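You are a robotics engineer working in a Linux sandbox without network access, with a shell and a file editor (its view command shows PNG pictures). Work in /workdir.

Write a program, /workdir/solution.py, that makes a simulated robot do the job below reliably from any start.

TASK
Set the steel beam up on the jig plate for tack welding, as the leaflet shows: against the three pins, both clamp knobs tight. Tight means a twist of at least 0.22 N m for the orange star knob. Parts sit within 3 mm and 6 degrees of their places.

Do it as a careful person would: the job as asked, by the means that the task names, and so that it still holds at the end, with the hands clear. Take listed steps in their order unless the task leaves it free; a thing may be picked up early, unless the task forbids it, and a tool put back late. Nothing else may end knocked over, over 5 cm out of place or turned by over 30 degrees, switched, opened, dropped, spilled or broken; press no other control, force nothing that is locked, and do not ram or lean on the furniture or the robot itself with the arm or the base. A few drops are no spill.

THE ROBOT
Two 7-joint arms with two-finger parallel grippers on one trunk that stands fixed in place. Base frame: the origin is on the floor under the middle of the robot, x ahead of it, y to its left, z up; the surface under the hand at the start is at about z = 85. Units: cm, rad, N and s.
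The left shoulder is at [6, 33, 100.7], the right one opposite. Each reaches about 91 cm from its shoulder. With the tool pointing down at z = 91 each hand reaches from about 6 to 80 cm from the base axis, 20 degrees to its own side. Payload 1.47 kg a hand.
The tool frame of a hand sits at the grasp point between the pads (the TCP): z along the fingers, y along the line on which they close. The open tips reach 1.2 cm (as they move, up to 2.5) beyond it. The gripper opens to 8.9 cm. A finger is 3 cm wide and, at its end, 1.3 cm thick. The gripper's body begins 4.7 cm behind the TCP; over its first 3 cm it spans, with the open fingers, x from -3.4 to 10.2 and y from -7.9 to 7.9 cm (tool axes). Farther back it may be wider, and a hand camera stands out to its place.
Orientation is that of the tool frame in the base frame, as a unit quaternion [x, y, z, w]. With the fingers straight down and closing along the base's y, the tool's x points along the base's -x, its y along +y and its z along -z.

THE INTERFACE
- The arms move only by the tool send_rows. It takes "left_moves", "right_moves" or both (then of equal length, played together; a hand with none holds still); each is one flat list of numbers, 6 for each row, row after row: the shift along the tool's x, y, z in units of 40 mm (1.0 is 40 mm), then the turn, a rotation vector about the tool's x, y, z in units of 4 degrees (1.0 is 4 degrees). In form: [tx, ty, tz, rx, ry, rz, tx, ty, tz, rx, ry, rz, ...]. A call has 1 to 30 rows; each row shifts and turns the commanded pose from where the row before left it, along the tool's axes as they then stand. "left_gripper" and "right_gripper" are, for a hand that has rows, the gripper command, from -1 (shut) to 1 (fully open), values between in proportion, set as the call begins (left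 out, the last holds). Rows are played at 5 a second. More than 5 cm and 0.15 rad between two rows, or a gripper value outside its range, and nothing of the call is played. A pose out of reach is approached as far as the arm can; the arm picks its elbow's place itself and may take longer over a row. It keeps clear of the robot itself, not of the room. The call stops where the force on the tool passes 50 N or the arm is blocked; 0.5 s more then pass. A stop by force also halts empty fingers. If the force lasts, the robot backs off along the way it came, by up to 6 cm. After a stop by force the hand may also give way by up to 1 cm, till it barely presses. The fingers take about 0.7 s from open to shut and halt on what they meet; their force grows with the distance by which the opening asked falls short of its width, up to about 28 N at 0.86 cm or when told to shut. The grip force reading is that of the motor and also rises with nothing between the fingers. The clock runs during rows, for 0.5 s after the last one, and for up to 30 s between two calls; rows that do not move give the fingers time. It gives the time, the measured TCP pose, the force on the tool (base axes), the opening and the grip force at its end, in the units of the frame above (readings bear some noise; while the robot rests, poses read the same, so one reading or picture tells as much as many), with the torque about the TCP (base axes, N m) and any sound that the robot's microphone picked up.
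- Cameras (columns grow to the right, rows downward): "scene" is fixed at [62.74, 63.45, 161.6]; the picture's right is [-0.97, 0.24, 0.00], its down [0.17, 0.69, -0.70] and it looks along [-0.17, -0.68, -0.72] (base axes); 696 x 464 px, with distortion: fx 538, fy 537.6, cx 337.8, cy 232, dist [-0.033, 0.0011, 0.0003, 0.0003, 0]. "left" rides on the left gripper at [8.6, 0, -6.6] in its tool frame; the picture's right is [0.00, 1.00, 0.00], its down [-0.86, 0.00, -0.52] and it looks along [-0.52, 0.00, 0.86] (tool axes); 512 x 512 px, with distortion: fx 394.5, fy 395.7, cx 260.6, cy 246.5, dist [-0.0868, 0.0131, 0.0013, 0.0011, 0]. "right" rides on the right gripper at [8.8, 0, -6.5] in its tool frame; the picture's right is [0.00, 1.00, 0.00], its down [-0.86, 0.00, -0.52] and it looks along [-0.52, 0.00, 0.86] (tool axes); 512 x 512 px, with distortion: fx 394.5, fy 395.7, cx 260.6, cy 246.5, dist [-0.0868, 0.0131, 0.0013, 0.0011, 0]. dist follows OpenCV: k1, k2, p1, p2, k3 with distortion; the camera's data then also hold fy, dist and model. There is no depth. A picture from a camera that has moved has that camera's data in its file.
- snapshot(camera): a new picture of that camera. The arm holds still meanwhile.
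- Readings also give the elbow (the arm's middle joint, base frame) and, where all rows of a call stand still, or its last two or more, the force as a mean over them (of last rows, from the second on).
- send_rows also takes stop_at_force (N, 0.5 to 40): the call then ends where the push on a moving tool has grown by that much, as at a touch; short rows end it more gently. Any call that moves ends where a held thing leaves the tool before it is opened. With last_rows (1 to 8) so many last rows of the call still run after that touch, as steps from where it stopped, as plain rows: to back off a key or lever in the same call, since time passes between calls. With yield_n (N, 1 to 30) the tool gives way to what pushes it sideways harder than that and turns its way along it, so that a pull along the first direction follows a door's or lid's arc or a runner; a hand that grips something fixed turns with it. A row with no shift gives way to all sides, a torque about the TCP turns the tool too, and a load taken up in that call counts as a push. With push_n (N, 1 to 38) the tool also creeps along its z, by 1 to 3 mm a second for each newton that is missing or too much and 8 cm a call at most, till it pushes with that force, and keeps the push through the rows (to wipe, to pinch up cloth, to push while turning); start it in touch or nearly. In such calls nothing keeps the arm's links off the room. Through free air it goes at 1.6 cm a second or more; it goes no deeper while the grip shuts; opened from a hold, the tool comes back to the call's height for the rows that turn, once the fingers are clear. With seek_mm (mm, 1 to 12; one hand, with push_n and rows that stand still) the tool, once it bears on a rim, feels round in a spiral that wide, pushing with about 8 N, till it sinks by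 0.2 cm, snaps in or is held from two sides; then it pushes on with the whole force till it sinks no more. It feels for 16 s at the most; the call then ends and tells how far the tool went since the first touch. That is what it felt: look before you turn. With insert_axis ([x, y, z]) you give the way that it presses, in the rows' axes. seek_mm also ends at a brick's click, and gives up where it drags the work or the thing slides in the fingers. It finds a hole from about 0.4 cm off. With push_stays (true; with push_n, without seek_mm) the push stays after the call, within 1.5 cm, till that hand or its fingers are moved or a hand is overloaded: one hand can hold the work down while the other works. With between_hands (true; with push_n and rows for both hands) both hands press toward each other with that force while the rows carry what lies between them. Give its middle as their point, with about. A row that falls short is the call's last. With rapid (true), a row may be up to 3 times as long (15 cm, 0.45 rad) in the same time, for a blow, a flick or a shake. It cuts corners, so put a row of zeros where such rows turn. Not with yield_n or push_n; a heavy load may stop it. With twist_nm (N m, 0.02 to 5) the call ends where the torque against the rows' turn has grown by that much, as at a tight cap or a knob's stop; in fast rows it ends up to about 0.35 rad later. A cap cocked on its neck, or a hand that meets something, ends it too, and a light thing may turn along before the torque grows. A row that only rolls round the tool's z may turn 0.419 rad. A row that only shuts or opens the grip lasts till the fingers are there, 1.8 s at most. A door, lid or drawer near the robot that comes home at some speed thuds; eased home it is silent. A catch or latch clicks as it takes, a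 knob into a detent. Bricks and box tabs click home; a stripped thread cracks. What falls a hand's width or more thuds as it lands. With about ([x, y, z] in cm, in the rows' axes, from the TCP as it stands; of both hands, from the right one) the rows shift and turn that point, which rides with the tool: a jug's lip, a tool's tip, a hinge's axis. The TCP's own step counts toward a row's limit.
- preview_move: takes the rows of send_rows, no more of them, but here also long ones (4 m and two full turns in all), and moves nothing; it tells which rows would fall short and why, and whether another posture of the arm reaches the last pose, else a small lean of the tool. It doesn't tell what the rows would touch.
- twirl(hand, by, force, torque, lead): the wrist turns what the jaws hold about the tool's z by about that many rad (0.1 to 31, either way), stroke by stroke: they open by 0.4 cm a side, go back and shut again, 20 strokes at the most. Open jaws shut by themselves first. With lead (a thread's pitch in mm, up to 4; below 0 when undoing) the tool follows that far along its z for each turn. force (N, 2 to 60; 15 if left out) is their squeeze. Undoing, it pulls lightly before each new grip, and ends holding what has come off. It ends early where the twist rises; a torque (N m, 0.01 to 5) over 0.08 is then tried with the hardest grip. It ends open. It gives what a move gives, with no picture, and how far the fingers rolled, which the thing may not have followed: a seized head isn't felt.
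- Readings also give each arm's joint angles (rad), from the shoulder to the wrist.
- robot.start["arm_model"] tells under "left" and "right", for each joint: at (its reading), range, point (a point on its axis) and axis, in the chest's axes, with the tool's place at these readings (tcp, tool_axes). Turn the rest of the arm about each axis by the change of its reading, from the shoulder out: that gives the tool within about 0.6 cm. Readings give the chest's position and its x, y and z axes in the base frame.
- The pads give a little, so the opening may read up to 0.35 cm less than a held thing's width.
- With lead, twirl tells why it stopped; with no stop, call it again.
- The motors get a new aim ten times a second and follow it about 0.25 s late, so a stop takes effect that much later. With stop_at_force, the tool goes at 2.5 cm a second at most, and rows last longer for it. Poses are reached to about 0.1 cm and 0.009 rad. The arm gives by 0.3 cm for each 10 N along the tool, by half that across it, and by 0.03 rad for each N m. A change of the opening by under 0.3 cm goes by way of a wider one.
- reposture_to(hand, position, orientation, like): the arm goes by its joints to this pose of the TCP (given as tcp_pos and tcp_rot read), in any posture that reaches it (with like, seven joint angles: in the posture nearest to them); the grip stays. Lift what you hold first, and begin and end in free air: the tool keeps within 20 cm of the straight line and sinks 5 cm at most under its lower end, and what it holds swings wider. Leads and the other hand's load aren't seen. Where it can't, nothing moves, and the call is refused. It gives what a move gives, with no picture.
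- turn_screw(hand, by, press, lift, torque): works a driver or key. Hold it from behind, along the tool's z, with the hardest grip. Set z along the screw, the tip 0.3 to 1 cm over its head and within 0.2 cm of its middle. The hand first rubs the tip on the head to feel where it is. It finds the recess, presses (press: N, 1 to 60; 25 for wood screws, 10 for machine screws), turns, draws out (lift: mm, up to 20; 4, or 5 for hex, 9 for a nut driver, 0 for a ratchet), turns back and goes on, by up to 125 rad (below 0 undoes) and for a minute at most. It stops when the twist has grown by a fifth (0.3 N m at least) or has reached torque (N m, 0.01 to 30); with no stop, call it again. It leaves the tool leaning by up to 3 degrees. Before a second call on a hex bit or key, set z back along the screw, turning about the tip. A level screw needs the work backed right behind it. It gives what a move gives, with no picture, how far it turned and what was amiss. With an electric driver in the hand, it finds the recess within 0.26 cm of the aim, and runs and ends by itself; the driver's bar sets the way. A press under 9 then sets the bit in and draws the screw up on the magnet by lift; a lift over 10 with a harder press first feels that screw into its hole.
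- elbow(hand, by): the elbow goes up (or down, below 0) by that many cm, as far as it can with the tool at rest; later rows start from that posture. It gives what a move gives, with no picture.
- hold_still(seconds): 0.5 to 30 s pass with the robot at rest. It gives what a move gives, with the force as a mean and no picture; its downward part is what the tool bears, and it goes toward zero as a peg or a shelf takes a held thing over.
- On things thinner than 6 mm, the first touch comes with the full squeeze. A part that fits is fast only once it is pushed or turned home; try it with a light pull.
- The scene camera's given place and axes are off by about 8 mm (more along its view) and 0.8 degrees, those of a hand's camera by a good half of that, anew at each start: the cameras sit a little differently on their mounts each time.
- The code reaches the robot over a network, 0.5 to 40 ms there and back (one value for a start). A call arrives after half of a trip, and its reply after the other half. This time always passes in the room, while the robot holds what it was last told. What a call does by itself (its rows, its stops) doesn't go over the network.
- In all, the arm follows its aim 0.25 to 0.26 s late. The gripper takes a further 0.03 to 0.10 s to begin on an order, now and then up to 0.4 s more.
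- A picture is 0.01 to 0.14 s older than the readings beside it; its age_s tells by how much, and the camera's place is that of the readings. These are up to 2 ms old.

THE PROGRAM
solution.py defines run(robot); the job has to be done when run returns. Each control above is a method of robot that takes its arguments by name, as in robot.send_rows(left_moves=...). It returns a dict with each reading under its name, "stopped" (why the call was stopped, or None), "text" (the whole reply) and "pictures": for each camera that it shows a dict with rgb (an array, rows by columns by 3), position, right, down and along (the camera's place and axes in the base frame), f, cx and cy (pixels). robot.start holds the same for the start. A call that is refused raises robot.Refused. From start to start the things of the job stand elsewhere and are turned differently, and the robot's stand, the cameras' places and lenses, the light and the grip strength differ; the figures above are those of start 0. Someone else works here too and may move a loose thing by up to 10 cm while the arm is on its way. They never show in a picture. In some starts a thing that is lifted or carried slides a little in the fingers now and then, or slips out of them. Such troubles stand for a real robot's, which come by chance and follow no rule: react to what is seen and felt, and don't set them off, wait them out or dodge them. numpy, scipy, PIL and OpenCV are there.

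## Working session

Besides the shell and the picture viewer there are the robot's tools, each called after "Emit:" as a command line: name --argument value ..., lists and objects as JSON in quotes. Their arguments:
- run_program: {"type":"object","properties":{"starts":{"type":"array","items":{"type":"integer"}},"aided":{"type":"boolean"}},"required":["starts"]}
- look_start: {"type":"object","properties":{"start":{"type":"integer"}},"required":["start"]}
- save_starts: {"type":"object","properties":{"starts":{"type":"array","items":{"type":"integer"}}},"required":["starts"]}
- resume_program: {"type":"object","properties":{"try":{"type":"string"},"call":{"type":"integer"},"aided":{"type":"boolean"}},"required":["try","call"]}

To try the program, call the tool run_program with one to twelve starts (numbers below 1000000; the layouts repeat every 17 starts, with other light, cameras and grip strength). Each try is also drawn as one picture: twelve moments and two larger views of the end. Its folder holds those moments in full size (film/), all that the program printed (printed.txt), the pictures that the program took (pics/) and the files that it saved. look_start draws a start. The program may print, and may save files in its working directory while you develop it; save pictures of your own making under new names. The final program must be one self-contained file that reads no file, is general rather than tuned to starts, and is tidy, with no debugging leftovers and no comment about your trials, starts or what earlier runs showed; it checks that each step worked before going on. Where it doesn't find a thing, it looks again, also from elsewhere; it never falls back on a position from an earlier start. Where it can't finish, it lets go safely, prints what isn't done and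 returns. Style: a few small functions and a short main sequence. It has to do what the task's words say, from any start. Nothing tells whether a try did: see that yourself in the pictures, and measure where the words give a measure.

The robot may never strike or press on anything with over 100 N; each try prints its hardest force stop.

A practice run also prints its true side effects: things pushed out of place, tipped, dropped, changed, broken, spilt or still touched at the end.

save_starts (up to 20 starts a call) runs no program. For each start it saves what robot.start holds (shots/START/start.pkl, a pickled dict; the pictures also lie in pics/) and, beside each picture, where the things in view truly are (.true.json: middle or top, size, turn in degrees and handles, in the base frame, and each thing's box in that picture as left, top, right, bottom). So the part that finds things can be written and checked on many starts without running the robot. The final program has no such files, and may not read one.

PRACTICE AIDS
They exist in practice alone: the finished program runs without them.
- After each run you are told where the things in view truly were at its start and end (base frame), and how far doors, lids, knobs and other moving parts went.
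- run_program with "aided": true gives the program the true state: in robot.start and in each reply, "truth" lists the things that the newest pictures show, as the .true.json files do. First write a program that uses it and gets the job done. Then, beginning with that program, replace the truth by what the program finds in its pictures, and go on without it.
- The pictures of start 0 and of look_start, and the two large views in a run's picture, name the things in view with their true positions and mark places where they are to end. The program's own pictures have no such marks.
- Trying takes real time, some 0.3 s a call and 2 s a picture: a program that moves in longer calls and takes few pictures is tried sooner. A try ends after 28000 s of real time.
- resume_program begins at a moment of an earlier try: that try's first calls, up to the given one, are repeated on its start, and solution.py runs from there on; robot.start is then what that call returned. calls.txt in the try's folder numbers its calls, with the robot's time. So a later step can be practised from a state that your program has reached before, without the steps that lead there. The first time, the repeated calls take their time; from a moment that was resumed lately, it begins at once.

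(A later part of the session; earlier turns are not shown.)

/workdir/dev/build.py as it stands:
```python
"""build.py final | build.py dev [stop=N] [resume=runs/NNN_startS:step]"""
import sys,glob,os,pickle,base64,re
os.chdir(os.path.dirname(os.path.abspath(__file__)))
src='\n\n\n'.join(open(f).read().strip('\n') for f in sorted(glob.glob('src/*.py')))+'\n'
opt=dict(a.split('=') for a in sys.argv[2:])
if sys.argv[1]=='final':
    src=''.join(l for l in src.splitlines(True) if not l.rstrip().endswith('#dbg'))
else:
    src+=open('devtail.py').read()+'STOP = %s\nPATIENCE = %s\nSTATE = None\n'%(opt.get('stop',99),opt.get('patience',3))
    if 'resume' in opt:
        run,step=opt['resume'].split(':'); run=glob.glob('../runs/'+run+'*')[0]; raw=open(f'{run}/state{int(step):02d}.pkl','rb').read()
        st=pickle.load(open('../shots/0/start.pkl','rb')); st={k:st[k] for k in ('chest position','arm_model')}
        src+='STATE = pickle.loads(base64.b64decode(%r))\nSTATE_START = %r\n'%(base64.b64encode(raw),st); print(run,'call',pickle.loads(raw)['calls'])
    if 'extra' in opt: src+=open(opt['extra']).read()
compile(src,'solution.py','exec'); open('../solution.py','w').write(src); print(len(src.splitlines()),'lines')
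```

```bash
cd /workdir/dev; python build.py dev patience=8; cat lg
```

```text
1780 lines
#!/bin/bash
# lg run from to : log with calls ; lg run : notes only
f=$(ls /workdir/runs/$1*/log.txt)
if [ -z "$2" ]; then grep -v '^      #\|^travel\|^follow\|^found' $f | cut -c1-200; else sed -n "/$2/,/${3:-^end t}/p" $f | grep -v ' snapshot ' | sed 's/ J\[[^]]*\]//; s/send_rows //; s/^ *//; s/\(\.[0-9][0-9]\)[0-9][0-9]*/\1/g; s/left_gripper/g/' | cut -c1-${4:-220}; fi
```

Emit:
run_program --starts '[18,19,20,27,28,30,31,32]' --aided true

```text
start 18: the program ran to its end; ended at 677 s after 242 calls; force stops 0; side effects: none; picture: runs/018_start18/film.png
truly, at the start (base frame, cm): jig plate middle [69.1, 24.7, 87.8], turned 106.0 degrees; black locating pin middle [48.8, 15.6, 87.8], turned -135.0 degrees; black locating pin middle [44.8, 11.6, 87.8], turned -135.0 degrees; black locating pin middle [40.9, 7.6, 87.8], turned -135.0 degrees; wide flange middle [59.4, -4.9, 88.2], turned -135.0 degrees; notched web middle [54.6, -0.1, 88.2], turned -135.0 degrees; blued gusset middle [49.5, -14.1, 87.6], turned -45.0 degrees; blued gusset middle [46.0, -17.7, 87.6], turned -45.0 degrees; narrow flange middle [51.1, 3.3, 88.2], turned -135.0 degrees; silver heel post middle [52.7, 11.7, 87.7], turned -135.0 degrees; gold clamp strap middle [41.4, -6.0, 88.2], turned -135.0 degrees; silver heel post middle [48.7, 7.7, 87.7], turned -135.0 degrees; gold clamp strap middle [37.9, -9.6, 88.2], turned -135.0 degrees; orange star knob middle [35.9, 2.3, 88.3], turned -135.0 degrees; orange star knob middle [32.5, -2.5, 88.3], turned -167.0 degrees; jig parts board middle [47.7, -1.8, 86.7], turned -135.0 degrees
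truly, at the end (base frame, cm): jig plate middle [69.1, 24.7, 87.8], turned 106.0 degrees; black locating pin middle [63.2, 17.8, 87.7], turned -130.0 degrees; black locating pin middle [60.5, 27.4, 87.7], turned -120.0 degrees; black locating pin middle [69.5, 14.4, 87.7], turned -117.0 degrees; wide flange middle [65.9, 18.6, 89.0], turned -90.0 degrees; notched web middle [54.6, -0.1, 88.2], turned -135.0 degrees; blued gusset middle [49.5, -14.1, 87.6], turned -45.0 degrees; blued gusset middle [46.0, -17.7, 87.6], turned -45.0 degrees; narrow flange middle [51.1, 3.3, 88.2], turned -135.0 degrees; silver heel post middle [52.7, 11.7, 87.7], turned -135.0 degrees; gold clamp strap middle [41.4, -6.0, 88.2], turned -135.0 degrees; silver heel post middle [48.7, 7.7, 87.7], turned -135.0 degrees; gold clamp strap middle [37.9, -9.6, 88.2], turned -135.0 degrees; orange star knob middle [35.9, 2.3, 88.3], turned -135.0 degrees; orange star knob middle [32.5, -2.5, 88.3], turned -167.0 degrees
truly, parts that move: teaching monitor turns from -8 (shut) to 3 (open) degrees: 0 at the start, 0 to 0 on the way, 0 at the end
Trying again: the wide flange slipped from the fingers.
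Trying again: there is no way to get hold of the wide flange.
Trying again: there is no way to get hold of the wide flange.
Trying again: there is no way to get hold of the wide flange.
Trying again: there is no way to get hold of the wide flange.
Trying again: there is no way to get hold of the wide flange.
Trying again: there is no way to get hold of the wide flange.
Stopped: the wide flange could not be set in. Not set in: wide flange, web, gusset, gusset, heel post, heel post, clamp strap, clamp strap, star knob, star knob, narrow flange
end t 676.90 calls 242 real 1117.35 cpu 279.71

start 19: the program ran to its end; ended at 491 s after 205 calls; force stops 0; side effects: none; picture: runs/018_start19/film.png
truly, at the start (base frame, cm): jig plate middle [77.8, 21.2, 87.8], turned -135.0 degrees; black locating pin middle [55.9, 15.6, 87.8], turned -135.0 degrees; black locating pin middle [51.9, 11.6, 87.8], turned -135.0 degrees; black locating pin middle [47.9, 7.6, 87.8], turned -135.0 degrees; wide flange middle [66.5, -4.9, 88.2], turned -135.0 degrees; notched web middle [61.7, -0.1, 88.2], turned -135.0 degrees; blued gusset middle [56.6, -14.1, 87.6], turned -45.0 degrees; blued gusset middle [53.0, -17.7, 87.6], turned -45.0 degrees; narrow flange middle [58.2, 3.3, 88.2], turned -135.0 degrees; silver heel post middle [59.7, 11.7, 87.7], turned -135.0 degrees; gold clamp strap middle [48.5, -6.0, 88.2], turned -135.0 degrees; silver heel post middle [55.8, 7.7, 87.7], turned -135.0 degrees; gold clamp strap middle [44.9, -9.6, 88.2], turned -135.0 degrees; orange star knob middle [44.5, 4.1, 88.3], turned -135.0 degrees; orange star knob middle [38.2, -2.5, 88.3], turned -135.0 degrees; jig parts board middle [54.8, -1.8, 86.7], turned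 -135.0 degrees
truly, at the end (base frame, cm): jig plate middle [71.6, 24.9, 87.8], turned -138.0 degrees; black locating pin middle [80.3, 22.7, 87.7], turned -64.0 degrees; black locating pin middle [73.0, 16.0, 87.7], turned -126.0 degrees; black locating pin middle [80.6, 29.8, 87.7], turned -137.0 degrees; wide flange middle [73.7, 22.1, 87.2], turned 43.0 degrees; notched web middle [61.7, -0.1, 88.2], turned -135.0 degrees; blued gusset middle [56.6, -14.1, 87.6], turned -45.0 degrees; blued gusset middle [53.0, -17.7, 87.6], turned -45.0 degrees; narrow flange middle [58.2, 3.3, 88.2], turned -135.0 degrees; silver heel post middle [59.7, 11.7, 87.7], turned -135.0 degrees; gold clamp strap middle [48.5, -6.0, 88.2], turned -135.0 degrees; silver heel post middle [55.8, 7.7, 87.7], turned -135.0 degrees; gold clamp strap middle [44.9, -9.6, 88.2], turned -135.0 degrees; orange star knob middle [44.5, 4.1, 88.3], turned -135.0 degrees; orange star knob middle [38.2, -2.5, 88.3], turned -135.0 degrees
truly, parts that move: teaching monitor turns from -8 (shut) to 3 (open) degrees: 0 at the start, 0 to 0 on the way, 0 at the end
Trying again: there is no way to get hold of the web.
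Trying again: there is no way to get hold of the web.
Trying again: there is no way to get hold of the web.
Trying again: there is no way to get hold of the web.
Trying again: there is no way to get hold of the web.
Trying again: there is no way to get hold of the web.
Trying again: there is no way to get hold of the web.
Stopped: the web could not be set in. Not set in: web, gusset, gusset, heel post, heel post, clamp strap, clamp strap, star knob, star knob, narrow flange
end t 490.90 calls 205 real 834.17 cpu 133.66

start 20: the program ran to its end; ended at 613 s after 225 calls; force stops 0; side effects: none; picture: runs/018_start20/film.png
truly, at the start (base frame, cm): jig plate middle [73.8, 21.3, 87.8], turned -113.0 degrees; black locating pin middle [48.8, 15.6, 87.8], turned -135.0 degrees; black locating pin middle [44.8, 11.6, 87.8], turned -135.0 degrees; black locating pin middle [40.9, 7.6, 87.8], turned -135.0 degrees; wide flange middle [59.4, -4.9, 88.2], turned -135.0 degrees; notched web middle [54.6, -0.1, 88.2], turned -135.0 degrees; blued gusset middle [49.5, -14.1, 87.6], turned -45.0 degrees; blued gusset middle [46.0, -17.7, 87.6], turned -45.0 degrees; narrow flange middle [51.1, 3.3, 88.2], turned -135.0 degrees; silver heel post middle [52.7, 11.7, 87.7], turned -135.0 degrees; gold clamp strap middle [41.4, -6.0, 88.2], turned -135.0 degrees; silver heel post middle [48.7, 7.7, 87.7], turned -135.0 degrees; gold clamp strap middle [37.9, -9.6, 88.2], turned -135.0 degrees; orange star knob middle [35.9, 2.3, 88.3], turned -135.0 degrees; orange star knob middle [31.1, -2.5, 88.3], turned -135.0 degrees; jig parts board middle [47.7, -1.8, 86.7], turned -135.0 degrees
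truly, at the end (base frame, cm): jig plate middle [70.3, 22.7, 87.8], turned -105.0 degrees; black locating pin middle [75.3, 31.7, 87.7], turned -104.0 degrees; wide flange middle [73.7, 21.9, 87.2], turned -105.0 degrees; notched web middle [74.4, 21.7, 89.7], turned -105.0 degrees; blued gusset middle [83.7, 11.9, 87.1], turned -145.0 degrees; blued gusset middle [46.0, -17.7, 87.6], turned -45.0 degrees; narrow flange middle [51.1, 3.3, 88.2], turned -135.0 degrees; silver heel post middle [52.7, 11.7, 87.7], turned -135.0 degrees; gold clamp strap middle [41.4, -6.0, 88.2], turned -135.0 degrees; silver heel post middle [48.7, 7.7, 87.7], turned -135.0 degrees; gold clamp strap middle [37.9, -9.6, 88.2], turned -135.0 degrees; orange star knob middle [35.9, 2.3, 88.3], turned -135.0 degrees; orange star knob middle [31.1, -2.5, 88.3], turned -135.0 degrees
truly, parts that move: teaching monitor turns from -8 (shut) to 3 (open) degrees: 0 at the start, 0 to 0 on the way, 0 at the end
Trying again: the gusset does not sit in its place.
Stopped: not to be seen: gusset. Not set in: gusset, gusset, heel post, heel post, clamp strap, clamp strap, star knob, star knob, narrow flange
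end t 613.20 calls 225 real 1055.21 cpu 252.18

start 27: the program ran to its end; ended at 889 s after 295 calls; force stops 1, the hardest at 50 N; side effects: none; picture: runs/018_start27/film.png
truly, at the start (base frame, cm): jig plate middle [74.2, 17.7, 87.8], turned -135.0 degrees; black locating pin middle [52.3, 12.0, 87.8], turned -135.0 degrees; black locating pin middle [48.4, 8.1, 87.8], turned -135.0 degrees; black locating pin middle [44.4, 4.1, 87.8], turned -135.0 degrees; wide flange middle [62.9, -8.5, 88.2], turned -135.0 degrees; notched web middle [58.1, -3.7, 88.2], turned -135.0 degrees; blued gusset middle [53.0, -17.7, 87.6], turned -45.0 degrees; blued gusset middle [49.5, -21.2, 87.6], turned -45.0 degrees; narrow flange middle [54.7, -0.2, 88.2], turned -135.0 degrees; silver heel post middle [56.2, 8.1, 87.7], turned -135.0 degrees; gold clamp strap middle [44.9, -9.6, 88.2], turned -135.0 degrees; silver heel post middle [52.3, 4.2, 87.7], turned -135.0 degrees; gold clamp strap middle [41.4, -13.1, 88.2], turned -135.0 degrees; orange star knob middle [39.5, -1.3, 88.3], turned -135.0 degrees; orange star knob middle [32.8, -5.9, 88.3], turned -126.0 degrees; jig parts board middle [51.3, -5.3, 86.7], turned -135.0 degrees
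truly, at the end (base frame, cm): jig plate middle [70.7, 19.5, 87.8], turned -145.0 degrees; black locating pin middle [79.2, 16.3, 87.7], turned -70.0 degrees; black locating pin middle [71.0, 10.5, 87.7], turned -133.0 degrees; black locating pin middle [80.3, 23.3, 87.7], turned -100.0 degrees; wide flange middle [72.8, 16.7, 87.2], turned 36.0 degrees; notched web middle [72.8, 16.7, 89.7], turned -145.0 degrees; blued gusset middle [66.7, 12.4, 89.7], turned -55.0 degrees; blued gusset middle [78.8, 21.0, 89.7], turned -55.0 degrees; narrow flange middle [72.7, 16.7, 92.2], turned -145.0 degrees; silver heel post middle [70.4, 28.5, 87.6], turned -115.0 degrees; gold clamp strap middle [72.9, 25.2, 88.7], turned -145.0 degrees; silver heel post middle [62.3, 22.7, 87.6], turned -114.0 degrees; gold clamp strap middle [64.7, 19.3, 88.7], turned -144.0 degrees; orange star knob middle [73.3, 24.4, 91.2], turned 37.0 degrees; orange star knob middle [65.2, 18.6, 91.2], turned 44.0 degrees
truly, parts that move: teaching monitor turns from -8 (shut) to 3 (open) degrees: 0 at the start, 0 to 0 on the way, 0 at the end
The beam is set up against the pins and both knobs are tight.
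end t 888.90 calls 295 real 1590.23 cpu 111.11

start 28: the program ran to its end; ended at 1918 s after 673 calls; force stops 0; side effects: none; picture: runs/018_start28/film.png
truly, at the start (base frame, cm): jig plate middle [63.6, 14.2, 87.8], turned -46.0 degrees; black locating pin middle [45.3, 5.0, 87.8], turned -135.0 degrees; black locating pin middle [41.3, 1.0, 87.8], turned -135.0 degrees; black locating pin middle [37.3, -3.0, 87.8], turned -135.0 degrees; wide flange middle [55.9, -15.5, 88.2], turned -135.0 degrees; notched web middle [51.1, -10.7, 88.2], turned -135.0 degrees; blued gusset middle [46.0, -24.7, 87.6], turned -45.0 degrees; blued gusset middle [42.4, -28.3, 87.6], turned -45.0 degrees; narrow flange middle [47.6, -7.3, 88.2], turned -135.0 degrees; silver heel post middle [70.9, -2.7, 87.1], turned -51.0 degrees; gold clamp strap middle [37.9, -16.6, 88.2], turned -135.0 degrees; silver heel post middle [45.2, -2.9, 87.7], turned -135.0 degrees; gold clamp strap middle [34.3, -20.2, 88.2], turned -135.0 degrees; orange star knob middle [39.5, -7.3, 88.3], turned -151.0 degrees; orange star knob middle [29.4, -10.5, 88.3], turned 174.0 degrees; jig parts board middle [44.2, -12.4, 86.7], turned -135.0 degrees
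truly, at the end (base frame, cm): jig plate middle [63.6, 14.2, 87.8], turned -46.0 degrees; black locating pin middle [58.4, 23.2, 87.7], turned -170.0 degrees; black locating pin middle [65.5, 23.1, 87.7], turned -103.0 degrees; black locating pin middle [72.5, 15.8, 87.7], turned -103.0 degrees; wide flange middle [66.0, 16.7, 87.2], turned -46.0 degrees; notched web middle [66.0, 16.8, 89.7], turned -46.0 degrees; blued gusset middle [60.9, 22.1, 89.7], turned 44.0 degrees; blued gusset middle [71.2, 11.4, 89.7], turned 44.0 degrees; narrow flange middle [47.6, -7.3, 88.2], turned -135.0 degrees; silver heel post middle [54.7, 12.6, 87.6], turned -43.0 degrees; gold clamp strap middle [57.6, 15.4, 88.7], turned -46.0 degrees; silver heel post middle [61.6, 5.4, 87.6], turned -117.0 degrees; gold clamp strap middle [64.6, 8.2, 88.7], turned -46.0 degrees; orange star knob middle [58.3, 16.1, 91.2], turned -161.0 degrees; orange star knob middle [29.3, -11.4, 88.3], turned -122.0 degrees; jig parts board middle [44.2, -12.4, 86.7], turned -135.0 degrees
truly, parts that move: teaching monitor turns from -8 (shut) to 3 (open) degrees: 0 at the start, 0 to 0 on the way, 0 at the end
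Trying again: the locating pin slipped from the fingers.
Trying again: the locating pin is not where it was.
Trying again: the locating pin is not where it was.
Trying again: the fingers did not close on the locating pin.
Trying again: the heel post does not go in.
Trying again: the fingers did not close on the star knob.
Trying again: the star knob does not lie as it should.
Trying again: the star knob does not lie as it should.
Trying again: the star knob slipped from the fingers.
end t 1918.50 calls 673 real 2846.91 cpu 643.98

start 30: the program ran to its end; ended at 834 s after 274 calls; force stops 0; side effects: none; picture: runs/018_start30/film.png
truly, at the start (base frame, cm): jig plate middle [66.5, 31.9, 87.8], turned 132.0 degrees; black locating pin middle [48.8, 22.6, 87.8], turned -135.0 degrees; black locating pin middle [44.8, 18.7, 87.8], turned -135.0 degrees; black locating pin middle [40.9, 14.7, 87.8], turned -135.0 degrees; wide flange middle [59.4, 2.1, 88.2], turned -135.0 degrees; notched web middle [54.6, 6.9, 88.2], turned -135.0 degrees; blued gusset middle [49.5, -7.1, 87.6], turned -45.0 degrees; blued gusset middle [46.0, -10.6, 87.6], turned -45.0 degrees; narrow flange middle [51.1, 10.4, 88.2], turned -135.0 degrees; silver heel post middle [69.6, 11.9, 87.1], turned -85.0 degrees; gold clamp strap middle [41.4, 1.0, 88.2], turned -135.0 degrees; silver heel post middle [64.1, 14.4, 87.1], turned 147.0 degrees; gold clamp strap middle [37.9, -2.5, 88.2], turned -135.0 degrees; orange star knob middle [35.9, 9.3, 88.3], turned -135.0 degrees; orange star knob middle [31.1, 4.5, 88.3], turned -135.0 degrees; jig parts board middle [47.7, 5.3, 86.7], turned -135.0 degrees
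truly, at the end (base frame, cm): jig plate middle [66.5, 31.9, 87.8], turned 132.0 degrees; black locating pin middle [64.4, 23.1, 87.7], turned -141.0 degrees; black locating pin middle [57.6, 30.5, 87.7], turned -126.0 degrees; black locating pin middle [71.4, 22.8, 87.7], turned -120.0 degrees; wide flange middle [64.0, 29.5, 87.2], turned -47.0 degrees; notched web middle [64.0, 29.5, 89.7], turned -48.0 degrees; blued gusset middle [59.0, 35.0, 89.7], turned 42.0 degrees; blued gusset middle [69.0, 24.1, 89.7], turned 43.0 degrees; narrow flange middle [64.0, 29.5, 92.2], turned 133.0 degrees; silver heel post middle [68.7, 40.7, 87.6], turned -53.0 degrees; gold clamp strap middle [72.5, 30.6, 88.7], turned 133.0 degrees; silver heel post middle [75.5, 33.3, 87.6], turned -136.0 degrees; gold clamp strap middle [65.7, 37.9, 88.7], turned 132.0 degrees; orange star knob middle [71.8, 29.9, 91.2], turned 19.0 degrees; orange star knob middle [65.0, 37.3, 91.2], turned 23.0 degrees
truly, parts that move: teaching monitor turns from -8 (shut) to 3 (open) degrees: 0 at the start, 0 to 0 on the way, 0 at the end
The beam is set up against the pins and both knobs are tight.
end t 834.10 calls 274 real 1524.14 cpu 114.57

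start 31: the program ran to its end; ended at 883 s after 286 calls; force stops 0; side effects: none; picture: runs/018_start31/film.png
truly, at the start (base frame, cm): jig plate middle [74.2, 24.8, 87.8], turned -135.0 degrees; black locating pin middle [52.3, 19.1, 87.8], turned -135.0 degrees; black locating pin middle [48.4, 15.1, 87.8], turned -135.0 degrees; black locating pin middle [44.4, 11.2, 87.8], turned -135.0 degrees; wide flange middle [62.9, -1.4, 88.2], turned -135.0 degrees; notched web middle [58.1, 3.4, 88.2], turned -135.0 degrees; blued gusset middle [53.0, -10.6, 87.6], turned -45.0 degrees; blued gusset middle [49.5, -14.1, 87.6], turned -45.0 degrees; narrow flange middle [54.7, 6.9, 88.2], turned -135.0 degrees; silver heel post middle [56.2, 15.2, 87.7], turned -135.0 degrees; gold clamp strap middle [44.9, -2.5, 88.2], turned -135.0 degrees; silver heel post middle [74.2, 6.2, 87.1], turned -117.0 degrees; gold clamp strap middle [41.4, -6.0, 88.2], turned -135.0 degrees; orange star knob middle [46.2, 6.4, 88.3], turned 115.0 degrees; orange star knob middle [34.8, -0.3, 88.3], turned 163.0 degrees; jig parts board middle [51.3, 1.8, 86.7], turned -135.0 degrees
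truly, at the end (base frame, cm): jig plate middle [70.6, 27.0, 87.8], turned -145.0 degrees; black locating pin middle [79.0, 23.7, 87.7], turned -89.0 degrees; black locating pin middle [70.7, 18.0, 87.7], turned -134.0 degrees; black locating pin middle [80.2, 30.6, 87.7], turned -85.0 degrees; wide flange middle [72.6, 24.2, 87.2], turned -145.0 degrees; notched web middle [72.6, 24.2, 89.7], turned -145.0 degrees; blued gusset middle [78.7, 28.4, 89.7], turned -55.0 degrees; blued gusset middle [66.5, 20.0, 89.7], turned -55.0 degrees; narrow flange middle [72.7, 24.2, 92.2], turned -145.0 degrees; silver heel post middle [70.4, 36.0, 87.6], turned -115.0 degrees; gold clamp strap middle [72.7, 32.8, 88.7], turned -145.0 degrees; silver heel post middle [62.2, 30.3, 87.6], turned -99.0 degrees; gold clamp strap middle [64.6, 26.9, 88.7], turned -144.0 degrees; orange star knob middle [73.2, 31.9, 91.2], turned -83.0 degrees; orange star knob middle [65.0, 26.2, 91.2], turned -9.0 degrees
truly, parts that move: teaching monitor turns from -8 (shut) to 3 (open) degrees: 0 at the start, 0 to 0 on the way, 0 at the end
The beam is set up against the pins and both knobs are tight.
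end t 882.90 calls 286 real 1540.22 cpu 153.06

start 32: the program ran to its end; ended at 742 s after 258 calls; force stops 0; side effects: none; picture: runs/018_start32/film.png
truly, at the start (base frame, cm): jig plate middle [70.7, 21.2, 87.8], turned -135.0 degrees; black locating pin middle [48.8, 15.6, 87.8], turned -135.0 degrees; black locating pin middle [44.8, 11.6, 87.8], turned -135.0 degrees; black locating pin middle [40.9, 7.6, 87.8], turned -135.0 degrees; wide flange middle [59.4, -4.9, 88.2], turned -135.0 degrees; notched web middle [54.6, -0.1, 88.2], turned -135.0 degrees; blued gusset middle [49.5, -14.1, 87.6], turned -45.0 degrees; blued gusset middle [46.0, -17.7, 87.6], turned -45.0 degrees; narrow flange middle [51.1, 3.3, 88.2], turned -135.0 degrees; silver heel post middle [52.7, 11.7, 87.7], turned -135.0 degrees; gold clamp strap middle [41.4, -6.0, 88.2], turned -135.0 degrees; silver heel post middle [48.7, 7.7, 87.7], turned -135.0 degrees; gold clamp strap middle [37.9, -9.6, 88.2], turned -135.0 degrees; orange star knob middle [35.9, 2.3, 88.3], turned -135.0 degrees; orange star knob middle [31.1, -2.5, 88.3], turned -135.0 degrees; jig parts board middle [47.7, -1.8, 86.7], turned -135.0 degrees
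truly, at the end (base frame, cm): jig plate middle [70.7, 21.2, 87.8], turned -135.0 degrees; black locating pin middle [79.6, 19.5, 87.7], turned -61.0 degrees; black locating pin middle [72.5, 12.4, 87.7], turned -123.0 degrees; black locating pin middle [79.6, 26.6, 87.7], turned -103.0 degrees; wide flange middle [73.2, 18.8, 87.2], turned -135.0 degrees; notched web middle [73.2, 18.8, 89.7], turned -135.0 degrees; blued gusset middle [78.4, 24.1, 89.7], turned -45.0 degrees; blued gusset middle [68.0, 13.6, 89.7], turned -45.0 degrees; narrow flange middle [73.2, 18.8, 92.2], turned -135.0 degrees; silver heel post middle [68.9, 30.1, 87.6], turned -121.0 degrees; gold clamp strap middle [71.8, 27.1, 88.7], turned -135.0 degrees; silver heel post middle [61.9, 23.0, 87.6], turned -120.0 degrees; gold clamp strap middle [64.8, 20.1, 88.7], turned -135.0 degrees; orange star knob middle [72.5, 26.5, 91.2], turned -97.0 degrees; orange star knob middle [65.4, 19.5, 91.2], turned 54.0 degrees
truly, parts that move: teaching monitor turns from -8 (shut) to 3 (open) degrees: 0 at the start, 0 to 0 on the way, 0 at the end
The beam is set up against the pins and both knobs are tight.
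end t 742.10 calls 258 real 1376.72 cpu 69.34
```

```bash
cd /workdir/dev; ./lg 018_start18 | sed -n '/=== step 3/,$p' | head -40; echo; ./lg 018_start19 | sed -n '/=== step 3/,$p' | head -30
```

```text
=== step 3 wide flange call 71 t 158.30 cpu 51.09
plan wide flange left 0.25 width 5.60 final [ 59.42  -4.9   90.1   -0.    -0.   260.51] NoneType
take wide flange [-0.01  0.01  0.  ] 0.66
gripped [-0.06 -0.01 -0.02] 5.62 [-1.2  0.8  0.6] False
PRINT Trying again: the wide flange slipped from the fingers.
relocate jig plate [69.1  24.71 86.9 ] 106.12 0.82
relocate parts board [47.74 -1.73 87.  ] -134.82 0.95
likeliest wide flange 0.78 [65.91 18.62 88.99]
examine wide flange [65.9  18.6  88.94] tilt 43.98 0.76
PRINT Trying again: there is no way to get hold of the wide flange.
relocate jig plate [69.1  24.69 86.9 ] 106.11 0.82
relocate parts board [47.74 -1.74 87.  ] -134.82 0.93
likeliest wide flange 0.79 [65.94 18.63 88.92]
examine wide flange [65.89 18.59 88.84] tilt 43.30 0.79
PRINT Trying again: there is no way to get hold of the wide flange.
relocate jig plate [69.1  24.71 86.9 ] 106.09 0.81
relocate parts board [47.75 -1.75 87.  ] -134.82 0.95
likeliest wide flange 0.79 [65.93 18.62 88.91]
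examine wide flange [65.9  18.61 88.87] tilt 43.38 0.79
PRINT Trying again: there is no way to get hold of the wide flange.
relocate jig plate [69.1  24.73 86.9 ] 106.10 0.82
relocate parts board [47.75 -1.74 87.  ] -134.84 0.96
likeliest wide flange 0.79 [65.94 18.64 88.93]
examine wide flange [65.9  18.6  88.87] tilt 43.37 0.78
PRINT Trying again: there is no way to get hold of the wide flange.
relocate jig plate [69.11 24.71 86.9 ] 106.13 0.82
relocate parts board [47.72 -1.74 87.  ] -134.82 0.94
likeliest wide flange 0.78 [65.94 18.63 88.91]
examine wide flange [65.88 18.6  88.84] tilt 43.21 0.78
PRINT Trying again: there is no way to get hold of the wide flange.
relocate jig plate [69.11 24.72 86.9 ] 106.10 0.82
relocate parts board [47.74 -1.74 87.  ] -134.85 0.93
likeliest wide flange 0.79 [65.93 18.64 88.93]
examine wide flange [65.88 18.61 88.82] tilt 42.97 0.79
PRINT Trying again: there is no way to get hold of the wide flange.
relocate jig plate [69.11 24.7  86.9 ] 106.12 0.81
relocate parts board [47.73 -1.75 87.  ] -134.82 0.94
likeliest wide flange 0.80 [65.93 18.62 88.92]
examine wide flange [65.91 18.58 88.89] tilt 43.56 0.77
PRINT Stopped: the wide flange could not be set in. Not set in: wide flange, web, gusset, gusset, heel post, heel post, clamp strap, clamp strap, star knob, star knob, narrow flange

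=== step 3 wide flange call 98 t 225.50 cpu 60.03
plan wide flange right 13.28 width 5.60  [ 64.36  -7.12  89.44   0.    -0.   201.04] Handover
gripped [-0.07  0.02  0.  ] 5.60 [-3.7 -0.4  0.8] False
handover [ 50.73   1.18 104.61  92.85   0.97 169.95] [ 54.78   4.26 106.82 -87.14  -0.91 184.35]
gripped [ 0.05 -0.    0.03] 5.64 [-0.5  1.3  0.6] False
load [0.01 0.02 0.06] [ 0.01 -0.34  0.11] px 1.64 0.52 0.72
lined up [-0.04  0.02  0.59] [-0.07 -0.15 -0.09]
lower [-0.55  0.07  0.02] [0.1 1.2 4.2] False
slide [0.15 3.5  0.61] [1.4 3.  1.3] True
slide [0.11 3.5  0.61] [-0.6  0.9  2.8] True
confirm wide flange [ 0.19 -0.01  0.11] [ 0.17 -0.78 -0.19] 0.79
=== step 4 web call 125 t 295.10 cpu 73.52
PRINT Trying again: there is no way to get hold of the web.
relocate jig plate [71.57 24.89 86.9 ] -137.73 0.96
relocate parts board [54.81 -1.75 87.  ] -135.08 0.97
PRINT Trying again: there is no way to get hold of the web.
relocate jig plate [71.59 24.91 86.9 ] -137.71 0.95
relocate parts board [54.81 -1.75 87.  ] -135.11 0.96
PRINT Trying again: there is no way to get hold of the web.
relocate jig plate [71.58 24.88 86.9 ] -137.72 0.95
relocate parts board [54.83 -1.74 87.  ] -135.10 0.97
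PRINT Trying again: there is no way to get hold of the web.
relocate jig plate [71.57 24.92 86.9 ] -137.70 0.95
relocate parts board [54.8  -1.76 87.  ] -135.13 0.96
PRINT Trying again: there is no way to get hold of the web.
relocate jig plate [71.56 24.88 86.9 ] -137.73 0.96
relocate parts board [54.81 -1.74 87.  ] -135.09 0.96
PRINT Trying again: there is no way to get hold of the web.
relocate jig plate [71.57 24.91 86.9 ] -137.64 0.93
relocate parts board [54.82 -1.74 87.  ] -135.12 0.95
```

```bash
cd /workdir/dev; ./lg 018_start20 | sed -n '/=== step 4/,$p' | head -50; echo; ./lg 018_start28 | grep -v '^lined\|^gripped\|^lower\|^take\|^load\|^relocate' | cut -c1-150 | head -120
```

```text
=== step 4 web call 98 t 188.50 cpu 29.72
plan web left 0.17 width 0.60 final [ 54.53  -0.1   90.26  -0.    -0.   259.32] NoneType
take web [0.06 0.03 0.  ] 0.80
gripped [-0.01 -0.11  0.05] 0.60 [2.5 0.  0.1] False
load [ 0.06 -0.06  0.04] [-0.12  0.24 -0.07] px 3.68 0.24 0.79
lined up [-0.05  0.    0.59] [0.34 0.12 0.1 ]
lower [ 0.03 -0.03 -0.02] [ 1.6 -0.4  2.6] False
slide [-0.04  3.56  0.57] [-1.1 -0.5  0.1] True
slide [-0.11  3.58  0.6 ] [-3.  -5.7 -2.7] False
confirm web [ 0.06 -0.08 -0.14] [0.45 0.27 0.04] 0.82
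=== step 5 gusset call 114 t 217.70 cpu 35.17
plan gusset left 1.12 width 0.60 final [ 49.25 -13.92  91.33  -5.15  -4.74 179.9 ] NoneType
take gusset [ 0.07 -0.02  0.  ] 0.65
gripped [ 0.05 -0.02  0.04] 0.59 [ 0.4  0.  -0.6] False
load [ 0.07 -0.03 -0.06] [ 0.03  0.05 -0.09] px 1.32 0.38 0.72
lined up [ 0.26 -0.13  0.48] [-0.35 -0.58  0.27]
lower [ 0.13 -0.1  -0.16] [-0.5 -2.7  0.7] False
confirm gusset [-0.16  0.09  0.  ] [ 0.5   2.1  -0.99] 0.17
confirm gusset [-0.11 -0.03  0.16] [-0.28  2.48  0.03] 0.22
PRINT Trying again: the gusset does not sit in its place.
relocate jig plate [70.31 22.76 86.89] -104.79 0.93
relocate parts board [47.64 -1.73 86.99] -134.93 0.95
likeliest gusset 0.56 [59.4   4.23 90.21]
examine gusset [59.71  4.95 89.54] tilt 25.90 0.44
likeliest gusset 0.62 [64.57  7.68 87.59]
examine gusset [64.26  7.28 87.68] tilt 72.54 0.25
likeliest gusset 0.45 [80.9   7.3  88.22]
likeliest gusset 0.60 [53.23 18.41 86.83]
examine gusset [53.06 18.26 87.33] tilt 82.34 0.23
likeliest gusset 0.44 [62.41  7.97 88.62]
likeliest gusset 0.64 [65.27 -6.77 88.31]
examine gusset [65.18 -6.77 88.1 ] tilt 75.08 0.24
likeliest gusset 0.58 [52.7  -0.19 88.43]
examine gusset [52.41  0.59 87.3 ] tilt 76.92 0.38
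PRINT Stopped: not to be seen: gusset. Not set in: gusset, gusset, heel post, heel post, clamp strap, clamp strap, star knob, star knob, narrow flange
end t 613.20 calls 225 real 1055.21 cpu 252.18

find_big jig plate [63.65 14.14 86.25] -46.03 0.98
calibrate [63.61 14.2  86.9 ] -46.16 [-0.07  0.41 -0.51] [0.2  0.51 0.56] (0.98 0.97 0.95)
feel 86.90 [-0.4  0.  -0.2] [ 62.07  23.07  89.34   0.08   0.08 274.94]
calibrate [63.61 14.2  86.9 ] -46.01 [-0.1   0.39 -0.5 ] [0.11 0.64 0.32] (0.97 0.96 0.94 0.97)
find_big parts board [ 44.25 -12.36  86.98] 45.07 0.96
line -19.90 61.65 -19.60
line 17.60 61.16 17.00
likeliest heel post 0.31 [ 58.41 -20.48  86.71]
likeliest star knob 0.75 [39.57 -7.27 88.31]
examine star knob [39.61 -7.28 88.3 ] tilt 0.00 0.70
likeliest star knob 0.69 [ 29.4  -10.51  88.31]
examine star knob [ 29.44 -10.46  88.3 ] tilt 0.00 0.71
likeliest heel post 0.77 [70.98 -2.68 87.06]
examine heel post [70.97 -2.67 87.08] tilt 0.00 0.74
short 0.00
=== step 0 locating pin call 39 t 156.10 cpu 101.33
plan locating pin left 0.01 width 2.46 final [ 45.29   4.96  90.07   0.     0.   110.62] NoneType
PRINT Trying again: the locating pin slipped from the fingers.
plan locating pin left 0.33 width 2.46 final [ 41.33   0.97  90.07  -0.     0.   192.26] NoneType
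confirm locating pin [0.04 0.03 0.03] [-0.    0.69  0.  ] 0.84
=== step 1 locating pin call 71 t 218.70 cpu 113.31
plan locating pin left 0.11 width 2.46 final [ 41.33   0.97  90.07  -0.     0.   192.26] NoneType
PRINT Trying again: the locating pin is not where it was.
plan locating pin left 2.19 width 2.46 final [ 37.37  -2.97  90.07  -0.     0.   198.92] NoneType
confirm locating pin [0.08 0.05 0.04] [0.06 0.66 0.  ] 0.81
=== step 2 locating pin call 102 t 281.50 cpu 124.15
plan locating pin left 0.02 width 2.46 final [ 37.37  -2.97  90.07  -0.     0.   198.92] NoneType
PRINT Trying again: the locating pin is not where it was.
likeliest locating pin 0.37 [54.53  0.08 87.93]
likeliest locating pin 0.36 [ 44.71 -24.4   91.82]
likeliest locating pin 0.67 [50.33 11.4  86.17]
examine locating pin [50.32 11.38 86.21] tilt 89.54 0.64
plan locating pin left 21.38 width 4.40  [ 48.92  10.91  88.76   9.36 -28.51 226.32] ndarray
PRINT Trying again: the fingers did not close on the locating pin.
likeliest locating pin 0.58 [50.08 11.61 86.18]
examine locating pin [50.07 11.6  86.22] tilt 89.30 0.68
plan locating pin left 22.49 width 2.46 final [ 49.78  10.33  88.7   13.49 -11.27 316.49] ndarray
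lay down [-13.09  -9.08   1.21] [ 45.26   2.81  90.78   2.59  -9.66 232.58]
examine locating pin [46.35  3.14 88.24] tilt 90.67 0.72
plan locating pin left 8.84 width 2.46 final [ 44.56   2.67  90.15   7.7  -29.69  52.72] NoneType
confirm locating pin [0.11 0.   0.04] [-0.05 -1.4   0.  ] 0.84
=== step 3 wide flange call 204 t 573.60 cpu 262.52
plan wide flange left 0.84 width 5.60 final [ 55.93 -15.58  90.1    0.     0.    89.43] NoneType
slide [0.37 3.5  0.12] [-6.1 -4.2 -3.7] False
slide [-0.13  3.48  0.15] [ 0.1 -1.3 -5.6] True
confirm wide flange [-0.09  0.03 -0.16] [0.13 0.84 0.05] 0.90
=== step 4 web call 224 t 605.10 cpu 265.52
plan web left 0.15 width 0.60 final [ 51.14 -10.72  90.27   0.     0.    89.18] NoneType
slide [-0.11  3.56  0.62] [-5.7 -2.  -2.5] False
slide [-0.12  3.53  0.63] [ 0.1 -6.  -4.5] False
confirm web [ 0.05  0.08 -0.01] [-0.35 -0.15  0.01] 0.86
=== step 5 gusset call 242 t 636.10 cpu 270.47
plan gusset left 1.02 width 0.60 final [ 45.87 -24.62  91.34  -5.1   -4.8  188.59] NoneType
confirm gusset [-0.07  0.08 -0.02] [ 0.45  0.21 -0.57] 0.81
=== step 6 gusset call 257 t 661.40 cpu 273.25
plan gusset left 0.82 width 0.60 final [ 42.24 -28.08  91.34  -4.96  -4.94 194.23] NoneType
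confirm gusset [ 0.12  0.08 -0.02] [ 0.55 -1.41 -0.35] 0.85
=== step 7 heel post call 275 t 687.80 cpu 275.21
plan heel post left 1.49 width 2.30 final [ 70.5   -2.73  89.48   1.72 -13.89 216.04] NoneType
confirm heel post [ 0.03 -0.    0.01] [-1.37 -0.47 -0.  ] 0.66
=== step 8 heel post call 288 t 708.70 cpu 277.85
plan heel post left 0.07 width 2.30 final [ 45.26  -2.89  89.78  -0.     0.   192.45] NoneType
seek {'seek_mm': 4} [ 0.78 -0.29  0.36] [1.9 0.3 0.1]
seek {'seek_mm': 4} [ 0.8  -0.25  0.36] [ 0.7 -0.1  1.1]
seek {'seek_mm': 4} [ 0.78 -0.31  0.31] [-1.1 -0.3  0.3]
seek {'seek_mm': 4} [ 0.77 -0.3   0.33] [ 0.2 -0.2  1.9]
PRINT Trying again: the heel post does not go in.
lay down [ -9.73 -10.1    1.4 ] [ 43.99   1.65  91.22  -0.     0.   189.55]
likeliest heel post 0.55 [45.1   1.03 88.16]
examine heel post [45.1   1.05 88.14] tilt 90.49 0.59
plan heel post left 13.24 width 2.30 final [ 46.38   0.33  90.07  14.92  26.59 189.67] ndarray
lay down [3.64 8.88 1.4 ] [ 46.67 -19.93  90.53 -42.39 -42.46 187.51]
examine heel post [ 48.11 -21.29  89.08] tilt 0.00 0.67
plan heel post left 0.90 width 2.30 final [ 48.22 -21.1   91.35  -5.97   3.65 110.56] NoneType
seek {'seek_mm': 4} [-0.05  0.03  0.04] [ 0.5 -0.1 -1.1]
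confirm heel post [ 0.1  -0.07  0.02] [-1.27 -0.39  0.  ] 0.78
=== step 9 clamp strap call 381 t 939.80 cpu 348.04
plan clamp strap left 0.51 width 2.16 final [ 37.95 -16.7   90.38  -0.     0.   192.44] NoneType
confirm clamp strap [ 0.05 -0.12 -0.05] [ 0.1   1.29 -0.47] 0.73
=== step 10 clamp strap call 396 t 963.80 cpu 350.74
plan clamp strap left 0.12 width 2.16 final [ 34.43 -20.24  90.38  -0.     0.   197.  ] NoneType
confirm clamp strap [ 0.06 -0.01  0.03] [ 0.71 -0.11 -0.19] 0.70
=== step 11 star knob call 410 t 988.30 cpu 353.07
plan star knob left 0.18 width 3.35 final [ 39.57  -7.25  90.13  -0.    -0.   199.75] NoneType
twirl fingers rolled: 18.85 | strokes: 7 [58.29 16.12 93.69]
twirl fingers rolled: 15.882 | strokes: 6 [58.29 16.1  93.35]
twirl fingers rolled: 3.63 | strokes: 4 | stopped: the twist at the wrist rose to the torque asked for [58.3  16.07 93.27]
confirm star knob [ 0.04 -0.04 -0.  ] [-0.38 -0.32 14.29] 0.39
confirm star knob [-0.02  0.04 -0.  ] [ 0.11 -1.09  4.76] 0.68
=== step 12 star knob call 434 t 1184.10 cpu 357.54
plan star knob left 0.05 width 3.35 final [ 29.43 -10.46  90.13  -0.    -0.   115.37] NoneType
PRINT Trying again: the fingers did not close on the star knob.
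likeliest star knob 0.82 [ 30.47 -15.58  86.96]
examine star knob [ 30.44 -15.57  86.96] tilt 0.00 0.80
plan star knob right 6.69 width 3.45  [ 30.44 -15.57  89.74  -0.     0.   294.14] ndarray
lay down [8.17 2.67 0.  ] [ 40.42 -20.07  91.1   -0.    -0.   294.43]
examine star knob [ 40.41 -20.15  86.97] tilt 0.00 0.84
plan star knob right 7.40 width 3.45  [ 40.41 -20.15  89.75  -0.    -0.   294.24] ndarray
lay down [ 3.05 -9.27  0.  ] [ 35.55  -7.97  91.16  -0.    -0.   304.75]
examine star knob [35.69 -8.09 86.95] tilt 0.00 0.82
plan star knob right 7.31 width 3.35  [ 35.69  -8.09  89.73  -0.    -0.   275.26] ndarray
lay down [  5.69 -11.63   0.  ] [ 31.94  -8.16  91.01   0.     0.   301.25]
examine star knob [32.11 -8.25 86.95] tilt 0.00 0.82
plan star knob right 7.02 width 3.35  [ 32.11  -8.25  89.73  -0.    -0.   301.66] ndarray
lay down [-3.64  7.    0.  ] [ 51.84 -14.77  91.11   0.     0.   308.33]
examine star knob [ 51.83 -14.71  86.95] tilt 0.00 0.78
plan star knob left 7.02 width 3.35  [ 51.83 -14.71  89.73  -0.    -0.   135.5 ] ndarray
lay down [4.25 4.84 0.  ] [ 44.71 -18.75  91.06  -0.     0.   113.22]
examine star knob [ 44.68 -18.56  86.99] tilt 0.00 0.86
PRINT Trying again: the star knob does not lie as it should.
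likeliest star knob 0.82 [ 44.71 -18.55  86.97]
examine star knob [ 44.68 -18.54  86.99] tilt 0.00 0.84
plan star knob right 7.94 width 3.45  [ 44.68 -18.54  89.77   0.    -0.   310.14] ndarray
lay down [ 10.53 -11.36   0.  ] [ 28.78 -11.82  91.15   0.     0.   302.13]
examine star knob [ 29.   -11.69  86.98] tilt 0.00 0.82
plan star knob right 8.47 width 3.35  [ 29.   -11.69  89.77   0.    -0.   272.23] ndarray
lay down [ 6.7  -9.21  0.  ] [ 33.   -10.65  91.08   0.     0.   245.42]
examine star knob [ 33.02 -10.66  86.95] tilt 0.00 0.84
plan star knob left 7.82 width 3.35  [ 33.02 -10.66  89.74  -0.     0.   224.25] ndarray
lay down [ 3.83 -8.35  0.  ] [ 35.64  -9.19  91.16  -0.     0.   249.95]
```

```bash
cd /workdir/dev; ./lg 018_start28 '=== step 12' 'plan star knob right' | head -20; ./lg 018_start28 '=== step 0' '=== step 1' | head -24;  ./lg 018_start28 '=== step 1 ' '=== step 2' | head -14
```

```text
=== step 12 star knob call 434 t 1184.10 cpu 357.54
plan star knob left 0.05 width 3.35 final [ 29.43 -10.46  90.13  -0.    -0.   115.37] NoneType
travel 12 101.19
#435 t1189.2 n13 {'g': 0.02} p[29.58, -10.44, 95.06] F[0.0, -0.2, -0.8] T[-0.01, 0.01, 0.02] w4.56 e129 
follow star knob [0.05 0.01 0.  ] 0.08 0.55
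take star knob [0.05 0.01 0.  ] 0.55
#437 t1192.1 n10 {'stop_at_force': 8} p[29.39, -10.51, 90.59] F[1.6, 1.9, 8.1] T[-0.18, -0.13, 0.01] w4.60 e129 
#438 t1192.8 n1 {} p[29.54, -10.61, 90.56] F[1.7, -0.4, 11.9] T[-0.37, -0.22, 0.08] w4.67 e129 
#439 t1193.7 n1 {} p[29.3, -10.05, 89.32] F[1.4, 1.5, 1.7] T[0.09, 0.04, -0.08] w4.61 e128 
#440 t1194.8 n1 {'g': -1.0} p[29.33, -10.17, 89.44] F[1.1, -1.2, 4.2] T[-0.04, -0.04, 0.02] w0.01 e128 
gripped [-0.21  0.38  0.81] 0.01 [ 1.1 -1.2  4.2] False
PRINT Trying again: the fingers did not close on the star knob.
#441 t1196.2 n1 {'g': -0.72} p[29.27, -10.18, 89.5] F[-1.6, -0.1, 1.9] T[0.0, 0.02, -0.02] w1.22 e128 
#442 t1196.9 n1 {'right_gripper': 1.0} p[25.94, -46.97, 114.71] F[-0.1, 0.0, 0.3] T[0.03, -0.01, -0.04] w8.85 e122 
travel 3 114.71
#443 t1198.5 n4 {} p[25.94, -46.97, 114.71] F[0.7, -0.5, 0.3] T[-0.01, 0.01, -0.02] w8.85 e122 
travel 13 103.49
#444 t1202.5 n15 {'g': 1.0} p[63.78, 8.95, 103.47] F[0.8, 0.6, 0.2] T[0.01, -0.03, -0.01] w8.82 e122 
travel 21 103.49
#446 t1208.0 n22 {'g': 1.0} p[66.71, 18.34, 103.54] F[0.6, -0.2, -0.7] T[0.03, -0.03, 0.01] w8.82 e123 
=== step 0 locating pin call 39 t 156.10 cpu 101.33
plan locating pin left 0.01 width 2.46 final [ 45.29   4.96  90.07   0.     0.   110.62] NoneType
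travel 9 96.93
#40 t161.2 n10 {'g': -0.17} p[45.18, 5.01, 95.21] F[0.6, 0.2, -0.1] T[0.02, 0.0, 0.03] w3.67 e130 
follow locating pin [ 0.01 -0.1   0.  ] -0.00 0.88
take locating pin [ 0.01 -0.1   0.  ] 0.88
#42 t164.2 n10 {'stop_at_force': 8} p[45.41, 4.97, 90.11] F[0.4, -0.3, 0.3] T[-0.04, 0.0, 0.0] w3.67 e128 
#43 t164.9 n1 {} p[45.27, 4.91, 90.01] F[0.2, 0.0, 0.4] T[0.01, -0.01, -0.02] w3.67 e128 
#44 t165.8 n1 {'g': -1.0} p[45.28, 4.9, 90.03] F[-0.2, -0.1, 0.9] T[-0.02, -0.02, 0.01] w2.49 e129 
gripped [-0.05  0.04  0.06] 2.49 [-0.2 -0.1  0.9] False
#45 t167.2 n4 {'stop_at_force': 25} p[45.33, 4.95, 92.13] F[-1.4, 0.5, 1.2] T[0.02, 0.01, 0.04] w2.45 e129 
travel 16 96.25
#46 t169.4 n18 {} p[48.26, 7.63, 92.5] F[1.8, 0.4, -0.3] T[-0.09, 0.05, 0.02] w0.00 e128 stopped in row 6 (left hand): the held thing left the tool; the commanded pose is now the measured one
PRINT Trying again: the locating pin slipped from the fingers.
#47 t170.3 n1 {'g': -0.73} p[48.14, 7.55, 92.56] F[-0.5, 0.8, -0.6] T[0.0, 0.0, 0.01] w1.20 e128 
#48 t171.1 n1 {'right_gripper': 1.0} p[25.86, -47.18, 114.84] F[1.3, 0.0, -0.9] T[-0.04, 0.0, 0.0] w8.85 e122 
travel 3 114.84
#49 t172.7 n4 {} p[25.96, -46.94, 114.73] F[0.0, -0.1, 0.4] T[0.01, -0.01, 0.0] w8.85 e122 
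travel 7 103.49
#50 t175.9 n8 {'g': 1.0} p[63.82, 9.04, 103.57] F[-0.7, 0.6, 0.2] T[0.03, -0.01, -0.01] w8.90 e120 
travel 21 103.57
#52 t181.5 n22 {'g': 1.0} p[66.82, 18.33, 103.4] F[0.4, -0.9, -0.4] T[0.02, 0.02, -0.01] w8.90 e118 
relocate jig plate [63.61 14.23 86.9 ] -45.99 0.99
travel 10 112.32
=== step 1 locating pin call 71 t 218.70 cpu 113.31
plan locating pin left 0.11 width 2.46 final [ 41.33   0.97  90.07  -0.     0.   192.26] NoneType
travel 11 95.45
#72 t223.5 n12 {'g': -0.17} p[41.09, 1.03, 95.73] F[-0.4, 0.4, 0.0] T[-0.02, 0.02, -0.04] w3.63 e126 
follow locating pin [ 0.03 -0.03  0.  ] -0.00 0.05
follow locating pin [-0.11 -0.26  0.  ] -0.00 0.19
take locating pin [0. 0. 0.] 0.06
PRINT Trying again: the locating pin is not where it was.
#74 t224.7 n1 {'g': 0.08} p[41.1, 1.03, 95.73] F[0.3, -0.2, 0.8] T[-0.02, 0.01, -0.01] w4.82 e126 
#75 t225.4 n1 {'right_gripper': 1.0} p[25.96, -46.94, 114.73] F[-0.2, -0.2, 0.2] T[0.0, -0.01, 0.0] w8.85 e122 
travel 3 114.73
#76 t227.0 n4 {} p[26.05, -47.06, 114.74] F[-0.1, -0.4, 0.6] T[-0.01, 0.01, -0.02] w8.85 e122 
travel 14 103.49
#77 t231.5 n15 {'g': 1.0} p[67.08, 18.23, 103.44] F[-0.3, 0.2, 0.6] T[-0.01, 0.01, 0.02] w8.85 e118 
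```

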